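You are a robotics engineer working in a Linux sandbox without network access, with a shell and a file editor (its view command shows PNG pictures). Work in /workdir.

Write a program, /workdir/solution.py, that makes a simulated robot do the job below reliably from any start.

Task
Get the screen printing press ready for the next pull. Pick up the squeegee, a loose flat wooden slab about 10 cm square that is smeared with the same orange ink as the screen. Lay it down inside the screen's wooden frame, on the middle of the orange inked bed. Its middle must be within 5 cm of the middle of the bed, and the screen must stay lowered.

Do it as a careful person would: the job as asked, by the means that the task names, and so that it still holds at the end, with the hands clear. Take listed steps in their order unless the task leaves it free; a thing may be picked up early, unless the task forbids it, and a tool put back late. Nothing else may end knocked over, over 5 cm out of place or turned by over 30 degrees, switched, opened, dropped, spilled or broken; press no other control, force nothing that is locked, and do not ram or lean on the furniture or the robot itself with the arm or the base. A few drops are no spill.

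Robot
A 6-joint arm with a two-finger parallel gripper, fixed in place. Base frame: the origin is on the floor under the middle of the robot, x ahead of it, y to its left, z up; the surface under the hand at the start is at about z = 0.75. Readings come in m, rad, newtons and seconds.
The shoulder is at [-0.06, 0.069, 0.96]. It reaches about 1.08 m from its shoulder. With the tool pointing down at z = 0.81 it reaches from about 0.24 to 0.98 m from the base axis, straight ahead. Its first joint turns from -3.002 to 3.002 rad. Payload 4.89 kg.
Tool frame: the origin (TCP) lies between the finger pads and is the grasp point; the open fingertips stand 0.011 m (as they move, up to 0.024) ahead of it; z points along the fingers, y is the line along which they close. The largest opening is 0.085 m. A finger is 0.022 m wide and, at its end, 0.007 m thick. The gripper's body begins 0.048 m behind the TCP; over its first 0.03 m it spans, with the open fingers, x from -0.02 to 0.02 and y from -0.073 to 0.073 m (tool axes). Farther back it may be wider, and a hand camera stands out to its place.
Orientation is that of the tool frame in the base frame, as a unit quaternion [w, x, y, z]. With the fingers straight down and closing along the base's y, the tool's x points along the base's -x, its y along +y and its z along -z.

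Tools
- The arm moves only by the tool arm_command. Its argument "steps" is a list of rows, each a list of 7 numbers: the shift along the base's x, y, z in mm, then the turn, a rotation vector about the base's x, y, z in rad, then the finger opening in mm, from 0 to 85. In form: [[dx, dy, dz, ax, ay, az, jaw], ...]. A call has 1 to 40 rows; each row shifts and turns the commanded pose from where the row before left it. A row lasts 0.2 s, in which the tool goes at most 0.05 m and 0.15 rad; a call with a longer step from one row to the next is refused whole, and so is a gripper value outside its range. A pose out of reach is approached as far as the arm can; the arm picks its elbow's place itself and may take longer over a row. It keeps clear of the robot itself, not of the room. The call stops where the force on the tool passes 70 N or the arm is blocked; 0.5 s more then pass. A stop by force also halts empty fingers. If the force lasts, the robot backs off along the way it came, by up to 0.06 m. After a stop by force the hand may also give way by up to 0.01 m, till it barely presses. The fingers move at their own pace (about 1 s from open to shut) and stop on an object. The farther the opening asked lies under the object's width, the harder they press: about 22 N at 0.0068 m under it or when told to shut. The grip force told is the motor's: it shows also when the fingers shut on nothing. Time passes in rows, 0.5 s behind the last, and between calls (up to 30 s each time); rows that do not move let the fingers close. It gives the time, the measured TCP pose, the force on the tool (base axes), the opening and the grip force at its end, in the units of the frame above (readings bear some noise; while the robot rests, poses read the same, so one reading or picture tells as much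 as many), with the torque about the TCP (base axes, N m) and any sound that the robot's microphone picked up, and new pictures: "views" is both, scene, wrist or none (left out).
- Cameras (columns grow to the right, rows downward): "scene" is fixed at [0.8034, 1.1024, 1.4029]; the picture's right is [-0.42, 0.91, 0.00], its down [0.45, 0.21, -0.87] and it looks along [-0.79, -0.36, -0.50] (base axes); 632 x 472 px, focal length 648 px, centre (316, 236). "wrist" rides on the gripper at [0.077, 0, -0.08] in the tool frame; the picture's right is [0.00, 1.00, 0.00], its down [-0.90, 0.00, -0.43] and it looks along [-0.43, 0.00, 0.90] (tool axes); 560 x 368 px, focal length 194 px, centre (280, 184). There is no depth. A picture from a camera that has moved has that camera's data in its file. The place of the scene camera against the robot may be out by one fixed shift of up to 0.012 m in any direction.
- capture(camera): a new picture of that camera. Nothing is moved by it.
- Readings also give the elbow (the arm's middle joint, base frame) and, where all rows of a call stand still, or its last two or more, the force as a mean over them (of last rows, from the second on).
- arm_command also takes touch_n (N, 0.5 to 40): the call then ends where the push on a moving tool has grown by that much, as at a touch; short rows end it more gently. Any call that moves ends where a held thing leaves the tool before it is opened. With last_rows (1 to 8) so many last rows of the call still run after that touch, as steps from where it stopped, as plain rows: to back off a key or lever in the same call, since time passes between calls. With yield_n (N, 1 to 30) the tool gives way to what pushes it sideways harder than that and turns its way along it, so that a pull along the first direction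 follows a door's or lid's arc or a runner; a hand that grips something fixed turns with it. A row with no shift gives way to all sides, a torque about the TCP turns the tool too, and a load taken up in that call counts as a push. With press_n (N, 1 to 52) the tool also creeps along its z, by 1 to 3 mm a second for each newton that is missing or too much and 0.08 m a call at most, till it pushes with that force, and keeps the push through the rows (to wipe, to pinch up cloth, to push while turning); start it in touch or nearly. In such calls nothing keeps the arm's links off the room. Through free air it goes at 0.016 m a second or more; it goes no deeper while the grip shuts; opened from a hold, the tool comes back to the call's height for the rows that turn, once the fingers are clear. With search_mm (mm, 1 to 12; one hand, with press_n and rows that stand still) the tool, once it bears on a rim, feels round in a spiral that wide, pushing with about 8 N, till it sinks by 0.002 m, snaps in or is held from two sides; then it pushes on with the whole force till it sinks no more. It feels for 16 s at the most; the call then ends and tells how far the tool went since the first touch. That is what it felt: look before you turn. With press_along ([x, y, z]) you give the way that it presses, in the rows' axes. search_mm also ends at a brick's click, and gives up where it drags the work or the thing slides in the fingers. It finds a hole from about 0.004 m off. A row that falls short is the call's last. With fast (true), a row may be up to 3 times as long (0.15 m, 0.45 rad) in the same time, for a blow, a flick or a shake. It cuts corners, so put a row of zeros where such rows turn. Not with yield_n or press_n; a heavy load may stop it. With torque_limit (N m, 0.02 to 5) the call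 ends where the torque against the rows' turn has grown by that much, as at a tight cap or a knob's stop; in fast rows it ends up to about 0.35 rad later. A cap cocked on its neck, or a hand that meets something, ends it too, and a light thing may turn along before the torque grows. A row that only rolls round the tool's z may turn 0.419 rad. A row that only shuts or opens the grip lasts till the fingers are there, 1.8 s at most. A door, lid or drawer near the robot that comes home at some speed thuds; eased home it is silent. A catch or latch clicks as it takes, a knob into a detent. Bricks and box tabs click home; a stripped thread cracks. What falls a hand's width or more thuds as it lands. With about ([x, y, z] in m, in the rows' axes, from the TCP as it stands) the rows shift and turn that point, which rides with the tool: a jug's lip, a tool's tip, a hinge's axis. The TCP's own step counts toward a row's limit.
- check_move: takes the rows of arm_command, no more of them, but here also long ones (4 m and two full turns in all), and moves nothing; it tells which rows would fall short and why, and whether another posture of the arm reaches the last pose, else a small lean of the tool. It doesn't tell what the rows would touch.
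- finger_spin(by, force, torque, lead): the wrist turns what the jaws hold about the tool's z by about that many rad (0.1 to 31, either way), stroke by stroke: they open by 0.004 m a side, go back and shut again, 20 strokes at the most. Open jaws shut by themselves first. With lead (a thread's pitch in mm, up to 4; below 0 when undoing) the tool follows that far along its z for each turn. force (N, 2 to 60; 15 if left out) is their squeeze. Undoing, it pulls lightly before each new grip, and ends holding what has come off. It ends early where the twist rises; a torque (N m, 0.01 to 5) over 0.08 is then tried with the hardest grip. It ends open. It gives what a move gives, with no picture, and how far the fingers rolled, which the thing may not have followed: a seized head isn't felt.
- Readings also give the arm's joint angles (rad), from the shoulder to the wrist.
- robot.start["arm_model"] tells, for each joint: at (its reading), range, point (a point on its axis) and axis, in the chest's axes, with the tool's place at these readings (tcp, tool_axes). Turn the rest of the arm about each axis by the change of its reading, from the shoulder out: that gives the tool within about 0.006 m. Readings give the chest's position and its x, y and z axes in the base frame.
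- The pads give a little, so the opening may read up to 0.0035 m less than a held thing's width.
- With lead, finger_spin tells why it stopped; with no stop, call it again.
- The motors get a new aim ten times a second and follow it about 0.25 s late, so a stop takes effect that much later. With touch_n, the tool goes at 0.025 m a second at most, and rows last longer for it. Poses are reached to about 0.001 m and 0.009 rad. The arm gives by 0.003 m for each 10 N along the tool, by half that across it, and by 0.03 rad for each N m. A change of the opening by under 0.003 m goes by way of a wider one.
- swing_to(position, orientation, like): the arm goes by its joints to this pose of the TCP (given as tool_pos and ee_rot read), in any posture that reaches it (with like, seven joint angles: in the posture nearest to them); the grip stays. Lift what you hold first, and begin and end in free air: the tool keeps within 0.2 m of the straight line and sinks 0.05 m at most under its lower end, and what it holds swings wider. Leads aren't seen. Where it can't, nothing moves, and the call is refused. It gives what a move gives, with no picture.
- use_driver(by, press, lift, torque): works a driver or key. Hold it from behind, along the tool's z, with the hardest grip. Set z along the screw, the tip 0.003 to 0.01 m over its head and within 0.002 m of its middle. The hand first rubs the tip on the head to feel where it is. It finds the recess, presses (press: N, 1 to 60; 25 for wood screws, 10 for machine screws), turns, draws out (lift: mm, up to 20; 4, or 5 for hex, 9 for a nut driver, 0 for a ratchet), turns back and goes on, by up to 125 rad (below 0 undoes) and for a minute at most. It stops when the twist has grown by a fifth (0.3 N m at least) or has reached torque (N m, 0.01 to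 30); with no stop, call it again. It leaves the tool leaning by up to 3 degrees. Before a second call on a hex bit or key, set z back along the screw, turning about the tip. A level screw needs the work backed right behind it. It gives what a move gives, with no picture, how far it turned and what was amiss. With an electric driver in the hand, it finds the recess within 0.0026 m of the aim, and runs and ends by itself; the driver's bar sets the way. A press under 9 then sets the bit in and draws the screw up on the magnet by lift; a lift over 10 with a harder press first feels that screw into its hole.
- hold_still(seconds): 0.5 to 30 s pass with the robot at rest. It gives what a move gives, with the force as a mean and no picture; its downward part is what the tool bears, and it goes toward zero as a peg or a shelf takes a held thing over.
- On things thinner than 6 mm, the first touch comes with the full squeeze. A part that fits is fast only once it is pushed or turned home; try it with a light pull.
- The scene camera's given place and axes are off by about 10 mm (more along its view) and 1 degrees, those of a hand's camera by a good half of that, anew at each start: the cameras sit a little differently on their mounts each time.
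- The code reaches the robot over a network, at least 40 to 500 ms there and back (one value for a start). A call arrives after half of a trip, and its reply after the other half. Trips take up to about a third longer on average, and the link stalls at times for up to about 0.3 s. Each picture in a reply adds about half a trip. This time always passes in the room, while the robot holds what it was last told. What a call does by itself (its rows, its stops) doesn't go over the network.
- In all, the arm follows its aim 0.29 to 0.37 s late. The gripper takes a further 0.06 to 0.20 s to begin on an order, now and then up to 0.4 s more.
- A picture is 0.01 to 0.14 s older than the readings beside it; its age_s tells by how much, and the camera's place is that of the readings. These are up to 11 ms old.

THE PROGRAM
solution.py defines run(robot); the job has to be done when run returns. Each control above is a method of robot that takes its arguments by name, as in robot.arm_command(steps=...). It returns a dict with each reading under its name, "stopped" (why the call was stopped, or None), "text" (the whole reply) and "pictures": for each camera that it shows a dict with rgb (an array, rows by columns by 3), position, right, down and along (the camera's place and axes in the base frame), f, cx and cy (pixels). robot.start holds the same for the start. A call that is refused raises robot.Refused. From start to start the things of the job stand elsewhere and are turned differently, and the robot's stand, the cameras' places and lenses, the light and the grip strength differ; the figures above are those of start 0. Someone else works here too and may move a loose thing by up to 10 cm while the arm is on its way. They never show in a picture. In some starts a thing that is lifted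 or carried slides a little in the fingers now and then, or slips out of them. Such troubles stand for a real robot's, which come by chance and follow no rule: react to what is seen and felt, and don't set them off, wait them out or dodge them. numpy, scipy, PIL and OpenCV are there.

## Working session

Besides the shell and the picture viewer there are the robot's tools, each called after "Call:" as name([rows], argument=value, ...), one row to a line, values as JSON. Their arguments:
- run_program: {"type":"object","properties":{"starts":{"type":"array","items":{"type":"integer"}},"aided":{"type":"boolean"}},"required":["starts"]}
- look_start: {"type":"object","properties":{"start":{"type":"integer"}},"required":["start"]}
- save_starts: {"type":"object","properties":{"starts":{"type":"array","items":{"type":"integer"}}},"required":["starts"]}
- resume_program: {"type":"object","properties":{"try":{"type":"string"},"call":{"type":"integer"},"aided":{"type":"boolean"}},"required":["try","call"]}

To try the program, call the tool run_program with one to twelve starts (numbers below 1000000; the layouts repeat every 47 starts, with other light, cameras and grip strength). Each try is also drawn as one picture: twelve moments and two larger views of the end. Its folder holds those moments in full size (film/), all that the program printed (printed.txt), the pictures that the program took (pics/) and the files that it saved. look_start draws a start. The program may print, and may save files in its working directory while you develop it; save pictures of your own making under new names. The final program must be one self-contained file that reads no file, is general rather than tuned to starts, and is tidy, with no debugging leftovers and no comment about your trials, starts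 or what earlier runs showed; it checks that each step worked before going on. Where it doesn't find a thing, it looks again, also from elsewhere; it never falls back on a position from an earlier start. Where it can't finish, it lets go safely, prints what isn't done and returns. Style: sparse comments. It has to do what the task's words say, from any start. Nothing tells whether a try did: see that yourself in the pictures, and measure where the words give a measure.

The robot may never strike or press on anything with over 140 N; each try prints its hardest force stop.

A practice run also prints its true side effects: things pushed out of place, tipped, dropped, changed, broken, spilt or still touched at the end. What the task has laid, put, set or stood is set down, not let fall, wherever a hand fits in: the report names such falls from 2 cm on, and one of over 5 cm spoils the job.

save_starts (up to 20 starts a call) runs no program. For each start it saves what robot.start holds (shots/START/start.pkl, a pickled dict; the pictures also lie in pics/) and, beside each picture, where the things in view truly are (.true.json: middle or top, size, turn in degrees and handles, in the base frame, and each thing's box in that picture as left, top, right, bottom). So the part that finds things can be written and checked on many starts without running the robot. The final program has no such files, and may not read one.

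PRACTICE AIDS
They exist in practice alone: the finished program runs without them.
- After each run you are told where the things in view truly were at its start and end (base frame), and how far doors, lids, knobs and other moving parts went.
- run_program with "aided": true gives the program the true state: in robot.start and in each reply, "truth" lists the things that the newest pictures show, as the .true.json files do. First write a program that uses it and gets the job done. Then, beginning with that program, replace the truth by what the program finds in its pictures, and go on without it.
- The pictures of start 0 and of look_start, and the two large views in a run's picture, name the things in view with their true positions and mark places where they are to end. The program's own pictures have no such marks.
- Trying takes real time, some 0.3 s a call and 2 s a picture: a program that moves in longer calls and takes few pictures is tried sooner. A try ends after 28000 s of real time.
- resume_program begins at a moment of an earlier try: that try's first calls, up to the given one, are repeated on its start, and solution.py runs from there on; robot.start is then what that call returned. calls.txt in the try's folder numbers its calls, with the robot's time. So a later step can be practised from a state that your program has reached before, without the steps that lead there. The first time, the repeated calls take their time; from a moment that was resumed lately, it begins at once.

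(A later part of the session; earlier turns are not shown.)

View /workdir/runs/020_start31/film.png

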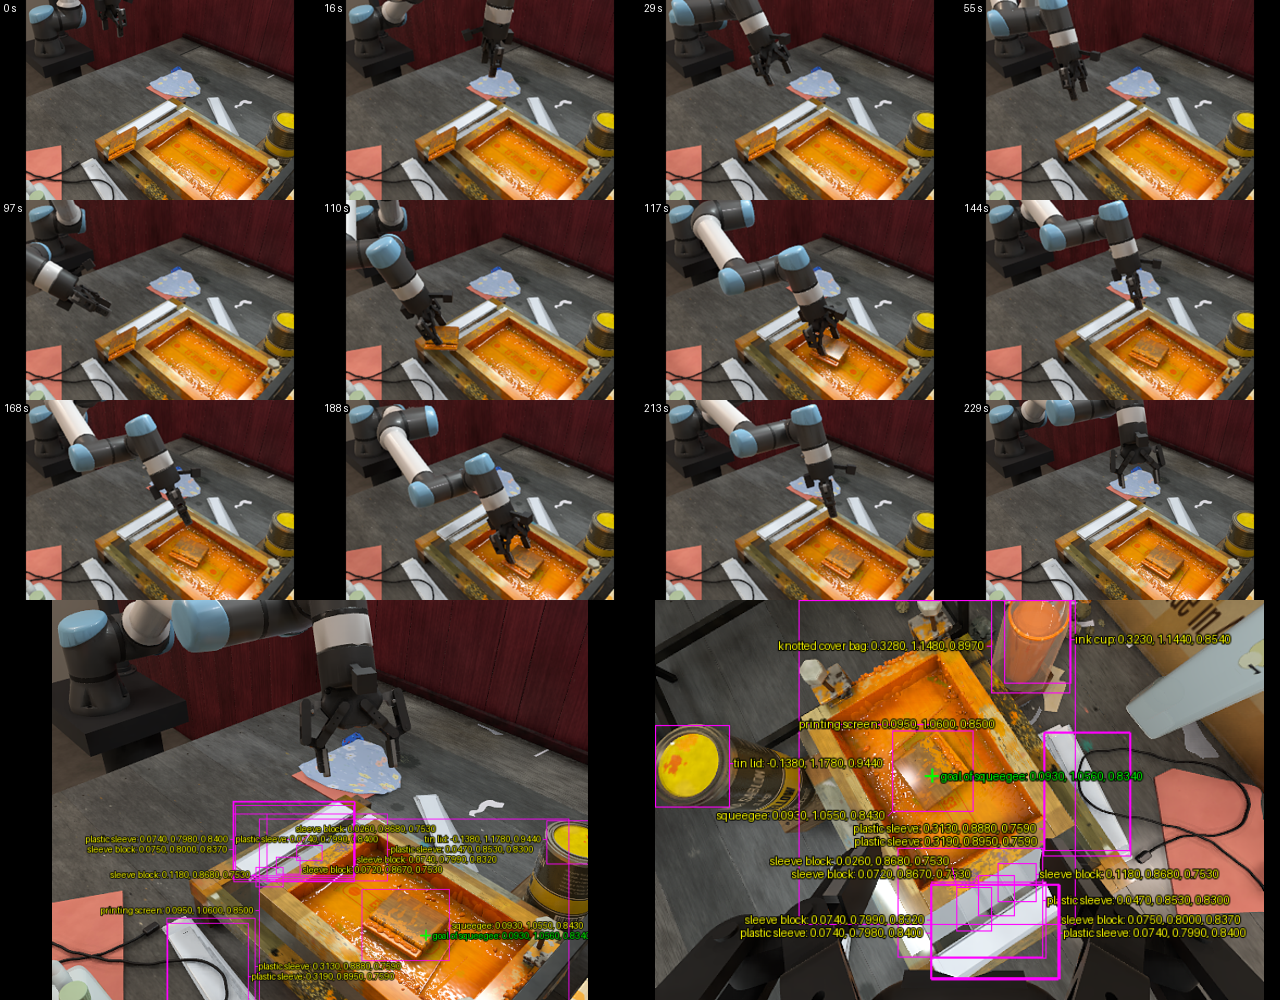

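Call:
run_program(starts=[40,41,42,43,44,45,46])

```text
start 40: the program ran to its end; ended at 139 s after 44 calls; force stops 0; side effects: none; picture: runs/021_start40/film.png
truly, at the start (base frame, m): squeegee middle [0.258, 0.88, 0.877], turned -168.0 degrees; inked screen bed top [0.143, 1.056, 0.834], turned 0.0 degrees; plastic sleeve middle [0.124, 0.798, 0.84]; plastic sleeve middle [0.124, 0.799, 0.84]; sleeve block middle [0.125, 0.8, 0.837], turned 2.0 degrees
truly, at the end (base frame, m): squeegee middle [0.142, 1.044, 0.843], turned -120.0 degrees; inked screen bed top [0.143, 1.056, 0.834], turned 0.0 degrees; printing screen middle [0.145, 1.06, 0.85], turned to -0.0 degrees (shut 0.0, open 68.0); plastic sleeve middle [0.097, 0.853, 0.83]; plastic sleeve middle [0.124, 0.799, 0.84]; plastic sleeve middle [0.124, 0.798, 0.84]; sleeve block middle [0.125, 0.8, 0.837], turned 2.0 degrees; sleeve block middle [0.124, 0.799, 0.832], turned 2.0 degrees; knotted cover bag middle [0.378, 1.148, 0.897]; sleeve block middle [0.168, 0.868, 0.753], turned 90.0 degrees; ink cup middle [0.373, 1.144, 0.854], turned 0.0 degrees; sleeve block middle [0.122, 0.867, 0.753], turned 91.0 degrees; sleeve block middle [0.076, 0.868, 0.753], turned 88.0 degrees; plastic sleeve middle [0.363, 0.888, 0.759]; plastic sleeve middle [0.369, 0.895, 0.759]; sleeve block middle [0.37, 0.906, 0.754], turned -96.0 degrees
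truly, parts that move: printing screen turns from 0 (shut) to 68 (open) degrees: -0 at the start, -0 to -0 on the way, -0 at the end
The squeegee lies on the middle of the bed.

start 41: the program ran to its end; ended at 134 s after 45 calls; force stops 0; side effects: none; picture: runs/021_start41/film.png
truly, at the start (base frame, m): squeegee middle [0.176, 1.006, 0.843], turned -118.0 degrees; inked screen bed top [0.143, 1.056, 0.834], turned 0.0 degrees; cloth scrap middle [-0.308, 0.526, 0.751]; flowered cloth middle [-0.212, 0.643, 0.753]; foam offcut middle [-0.144, 0.635, 0.752]
truly, at the end (base frame, m): squeegee middle [0.144, 1.054, 0.843], turned -117.0 degrees; inked screen bed top [0.143, 1.056, 0.834], turned 0.0 degrees; printing screen middle [0.145, 1.06, 0.85], turned to -0.0 degrees (shut 0.0, open 68.0); plastic sleeve middle [0.097, 0.853, 0.83]; plastic sleeve middle [0.124, 0.799, 0.84]; plastic sleeve middle [0.124, 0.798, 0.84]; sleeve block middle [0.125, 0.8, 0.837], turned 2.0 degrees; sleeve block middle [0.124, 0.799, 0.832], turned 2.0 degrees; knotted cover bag middle [0.378, 1.148, 0.897]; ink cup middle [0.373, 1.144, 0.854], turned 0.0 degrees; sleeve block middle [0.168, 0.868, 0.753], turned 90.0 degrees; sleeve block middle [0.122, 0.867, 0.753], turned 91.0 degrees; sleeve block middle [0.076, 0.868, 0.753], turned 88.0 degrees; plastic sleeve middle [0.363, 0.888, 0.759]; plastic sleeve middle [0.369, 0.895, 0.759]; sleeve block middle [0.37, 0.906, 0.754], turned -96.0 degrees
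truly, parts that move: printing screen turns from 0 (shut) to 68 (open) degrees: -0 at the start, -0 to -0 on the way, -0 at the end
The squeegee lies on the middle of the bed.

start 42: the program ran to its end; ended at 135 s after 45 calls; force stops 0; side effects: none; picture: runs/021_start42/film.png
truly, at the start (base frame, m): squeegee middle [0.203, 0.942, 0.843], turned -111.0 degrees; inked screen bed top [0.193, 1.006, 0.834], turned 0.0 degrees; flowered cloth middle [-0.162, 0.593, 0.753]; foam offcut middle [-0.094, 0.585, 0.752]; cloth scrap middle [-0.258, 0.476, 0.751]
truly, at the end (base frame, m): squeegee middle [0.196, 1.003, 0.843], turned -119.0 degrees; inked screen bed top [0.193, 1.006, 0.834], turned 0.0 degrees; printing screen middle [0.195, 1.01, 0.85], turned to -0.0 degrees (shut 0.0, open 68.0); plastic sleeve middle [0.147, 0.803, 0.83]; plastic sleeve middle [0.174, 0.749, 0.84]; plastic sleeve middle [0.174, 0.748, 0.84]; sleeve block middle [0.175, 0.75, 0.837], turned 2.0 degrees; sleeve block middle [0.174, 0.749, 0.832], turned 2.0 degrees; knotted cover bag middle [0.428, 1.098, 0.897]; sleeve block middle [0.218, 0.818, 0.753], turned 90.0 degrees; ink cup middle [0.423, 1.094, 0.854], turned 0.0 degrees; sleeve block middle [0.172, 0.817, 0.753], turned 91.0 degrees; sleeve block middle [0.126, 0.818, 0.753], turned 88.0 degrees; plastic sleeve middle [0.413, 0.838, 0.759]; plastic sleeve middle [0.419, 0.845, 0.759]; sleeve block middle [0.42, 0.856, 0.754], turned -96.0 degrees
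truly, parts that move: printing screen turns from 0 (shut) to 68 (open) degrees: -0 at the start, -0 to -0 on the way, -0 at the end
The squeegee lies on the middle of the bed.

start 43: the program ran to its end; ended at 137 s after 45 calls; force stops 0; side effects: none; picture: runs/021_start43/film.png
truly, at the start (base frame, m): squeegee middle [0.259, 0.905, 0.877], turned 138.0 degrees; inked screen bed top [0.143, 1.006, 0.834], turned 0.0 degrees; foam offcut middle [-0.144, 0.585, 0.752]; flowered cloth middle [-0.212, 0.593, 0.753]; plastic sleeve middle [0.124, 0.748, 0.84]; plastic sleeve middle [0.124, 0.749, 0.84]; sleeve block middle [0.125, 0.75, 0.837], turned 2.0 degrees; sleeve block middle [0.124, 0.749, 0.832], turned 2.0 degrees; cloth scrap middle [-0.308, 0.476, 0.751]; plastic sleeve middle [0.097, 0.803, 0.83]
truly, at the end (base frame, m): squeegee middle [0.144, 1.004, 0.843], turned 91.0 degrees; inked screen bed top [0.143, 1.006, 0.834], turned 0.0 degrees; printing screen middle [0.145, 1.01, 0.85], turned to -0.0 degrees (shut 0.0, open 68.0); plastic sleeve middle [0.097, 0.803, 0.83]; plastic sleeve middle [0.124, 0.749, 0.84]; plastic sleeve middle [0.124, 0.748, 0.84]; sleeve block middle [0.125, 0.75, 0.837], turned 2.0 degrees; sleeve block middle [0.124, 0.749, 0.832], turned 2.0 degrees; sleeve block middle [0.168, 0.818, 0.753], turned 90.0 degrees; sleeve block middle [0.122, 0.817, 0.753], turned 91.0 degrees; sleeve block middle [0.076, 0.818, 0.753], turned 88.0 degrees; knotted cover bag middle [0.378, 1.098, 0.897]; tin lid middle [-0.088, 1.128, 0.944], turned 12.0 degrees; ink cup middle [0.373, 1.094, 0.854], turned 0.0 degrees; plastic sleeve middle [0.363, 0.838, 0.759]; plastic sleeve middle [0.369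, 0.845, 0.759]
truly, parts that move: printing screen turns from 0 (shut) to 68 (open) degrees: -0 at the start, -0 to -0 on the way, -0 at the end
The squeegee lies on the middle of the bed.

start 44: the program ran to its end; ended at 159 s after 46 calls; force stops 0; side effects: none; picture: runs/021_start44/film.png
truly, at the start (base frame, m): squeegee middle [0.136, 0.944, 0.843], turned -97.0 degrees; inked screen bed top [0.093, 1.006, 0.834], turned 0.0 degrees; cloth scrap middle [-0.358, 0.476, 0.751]; flowered cloth middle [-0.262, 0.593, 0.753]; foam offcut middle [-0.194, 0.585, 0.752]
truly, at the end (base frame, m): squeegee middle [0.095, 1.004, 0.843], turned -89.0 degrees; inked screen bed top [0.093, 1.006, 0.834], turned 0.0 degrees; printing screen middle [0.095, 1.01, 0.85], turned to -0.0 degrees (shut 0.0, open 68.0); plastic sleeve middle [0.047, 0.803, 0.83]; plastic sleeve middle [0.074, 0.749, 0.84]; plastic sleeve middle [0.074, 0.748, 0.84]; sleeve block middle [0.075, 0.75, 0.837], turned 2.0 degrees; sleeve block middle [0.074, 0.749, 0.832], turned 2.0 degrees; sleeve block middle [0.072, 0.817, 0.753], turned 91.0 degrees; sleeve block middle [0.118, 0.818, 0.753], turned 90.0 degrees; sleeve block middle [0.026, 0.818, 0.753], turned 88.0 degrees; tin lid middle [-0.138, 1.128, 0.944], turned 12.0 degrees; knotted cover bag middle [0.328, 1.098, 0.897]; ink cup middle [0.323, 1.094, 0.854], turned 0.0 degrees; plastic sleeve middle [0.313, 0.838, 0.759]; plastic sleeve middle [0.319, 0.845, 0.759]
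truly, parts that move: printing screen turns from 0 (shut) to 68 (open) degrees: -0 at the start, -0 to -0 on the way, -0 at the end
The squeegee lies on the middle of the bed.

start 45: the program ran to its end; ended at 156 s after 45 calls; force stops 0; side effects: none; picture: runs/021_start45/film.png
truly, at the start (base frame, m): squeegee middle [0.219, 0.88, 0.877], turned 147.0 degrees; inked screen bed top [0.093, 1.006, 0.834], turned 0.0 degrees; plastic sleeve middle [0.074, 0.748, 0.84]; plastic sleeve middle [0.074, 0.749, 0.84]; sleeve block middle [0.075, 0.75, 0.837], turned 2.0 degrees; sleeve block middle [0.074, 0.749, 0.832], turned 2.0 degrees; foam offcut middle [-0.194, 0.585, 0.752]; flowered cloth middle [-0.262, 0.593, 0.753]; plastic sleeve middle [0.047, 0.803, 0.83]; sleeve block middle [0.026, 0.818, 0.753], turned 88.0 degrees
truly, at the end (base frame, m): squeegee middle [0.093, 1.005, 0.843], turned 91.0 degrees; inked screen bed top [0.093, 1.006, 0.834], turned 0.0 degrees; printing screen middle [0.095, 1.01, 0.85], turned to -0.0 degrees (shut 0.0, open 68.0); plastic sleeve middle [0.047, 0.803, 0.83]; plastic sleeve middle [0.074, 0.749, 0.84]; plastic sleeve middle [0.074, 0.748, 0.84]; sleeve block middle [0.075, 0.75, 0.837], turned 2.0 degrees; sleeve block middle [0.074, 0.749, 0.832], turned 2.0 degrees; sleeve block middle [0.118, 0.818, 0.753], turned 90.0 degrees; sleeve block middle [0.072, 0.817, 0.753], turned 91.0 degrees; sleeve block middle [0.026, 0.818, 0.753], turned 88.0 degrees; knotted cover bag middle [0.328, 1.098, 0.897]; tin lid middle [-0.138, 1.128, 0.944], turned 12.0 degrees; ink cup middle [0.323, 1.094, 0.854], turned 0.0 degrees; plastic sleeve middle [0.313, 0.838, 0.759]; plastic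 sleeve middle [0.319, 0.845, 0.759]
truly, parts that move: printing screen turns from 0 (shut) to 68 (open) degrees: -0 at the start, -0 to -0 on the way, -0 at the end
The squeegee lies on the middle of the bed.

start 46: the program ran to its end; ended at 136 s after 44 calls; force stops 0; side effects: none; picture: runs/021_start46/film.png
truly, at the start (base frame, m): squeegee middle [0.238, 0.854, 0.877], turned -120.0 degrees; inked screen bed top [0.193, 1.006, 0.834], turned 0.0 degrees; plastic sleeve middle [0.174, 0.748, 0.84]; plastic sleeve middle [0.174, 0.749, 0.84]; sleeve block middle [0.175, 0.75, 0.837], turned 2.0 degrees; sleeve block middle [0.174, 0.749, 0.832], turned 2.0 degrees; plastic sleeve middle [0.147, 0.803, 0.83]; foam offcut middle [-0.094, 0.585, 0.752]; flowered cloth middle [-0.162, 0.593, 0.753]; sleeve block middle [0.126, 0.818, 0.753], turned 88.0 degrees; plastic sleeve middle [-0.113, 0.857, 0.761]; sleeve block middle [0.172, 0.817, 0.753], turned 91.0 degrees; sleeve block middle [-0.111, 0.859, 0.759], turned 51.0 degrees; plastic sleeve middle [-0.116, 0.86, 0.761]; plastic sleeve middle [-0.12, 0.863, 0.762]; sleeve block middle [-0.113, 0.858, 0.755], turned 52.0 degrees
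truly, at the end (base frame, m): squeegee middle [0.194, 1.007, 0.843], turned -120.0 degrees; inked screen bed top [0.193, 1.006, 0.834], turned 0.0 degrees; printing screen middle [0.195, 1.01, 0.85], turned to -0.0 degrees (shut 0.0, open 68.0); plastic sleeve middle [0.147, 0.803, 0.83]; plastic sleeve middle [0.174, 0.749, 0.84]; plastic sleeve middle [0.174, 0.748, 0.84]; sleeve block middle [0.175, 0.75, 0.837], turned 2.0 degrees; sleeve block middle [0.174, 0.749, 0.832], turned 2.0 degrees; knotted cover bag middle [0.428, 1.098, 0.897]; sleeve block middle [0.218, 0.818, 0.753], turned 90.0 degrees; ink cup middle [0.423, 1.094, 0.854], turned 0.0 degrees; sleeve block middle [0.172, 0.817, 0.753], turned 91.0 degrees; sleeve block middle [0.126, 0.818, 0.753], turned 88.0 degrees; plastic sleeve middle [0.413, 0.838, 0.759]; plastic sleeve middle [0.419, 0.845, 0.759]; sleeve block middle [0.42, 0.856, 0.754], turned -96.0 degrees
truly, parts that move: printing screen turns from 0 (shut) to 68 (open) degrees: -0 at the start, -0 to -0 on the way, -0 at the end
The squeegee lies on the middle of the bed.
```

View /workdir/runs/020_start32/film.png

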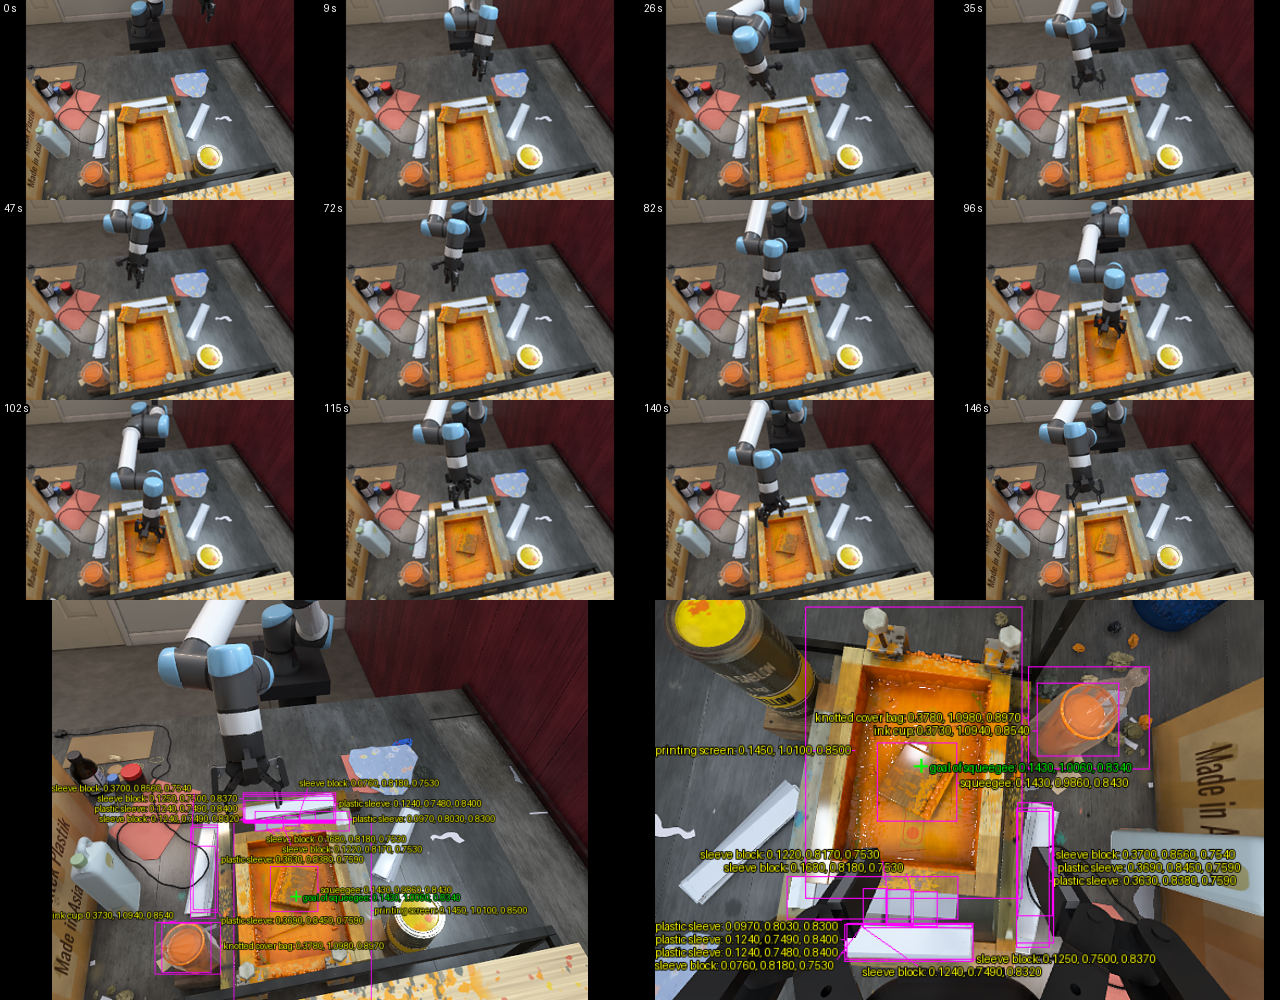

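```bash
cd /workdir; cmp solution.py runs/021_start46/solution.py && cmp solution.py runs/020_start30/solution.py && echo same; grep -cE 'note\(|LOG|dbg|truth|pickle|open\(' solution.py; cat runs/02[01]_*/printed.txt | sort | uniq -c
```

```text
same
0
     17 The squeegee lies on the middle of the bed.
```

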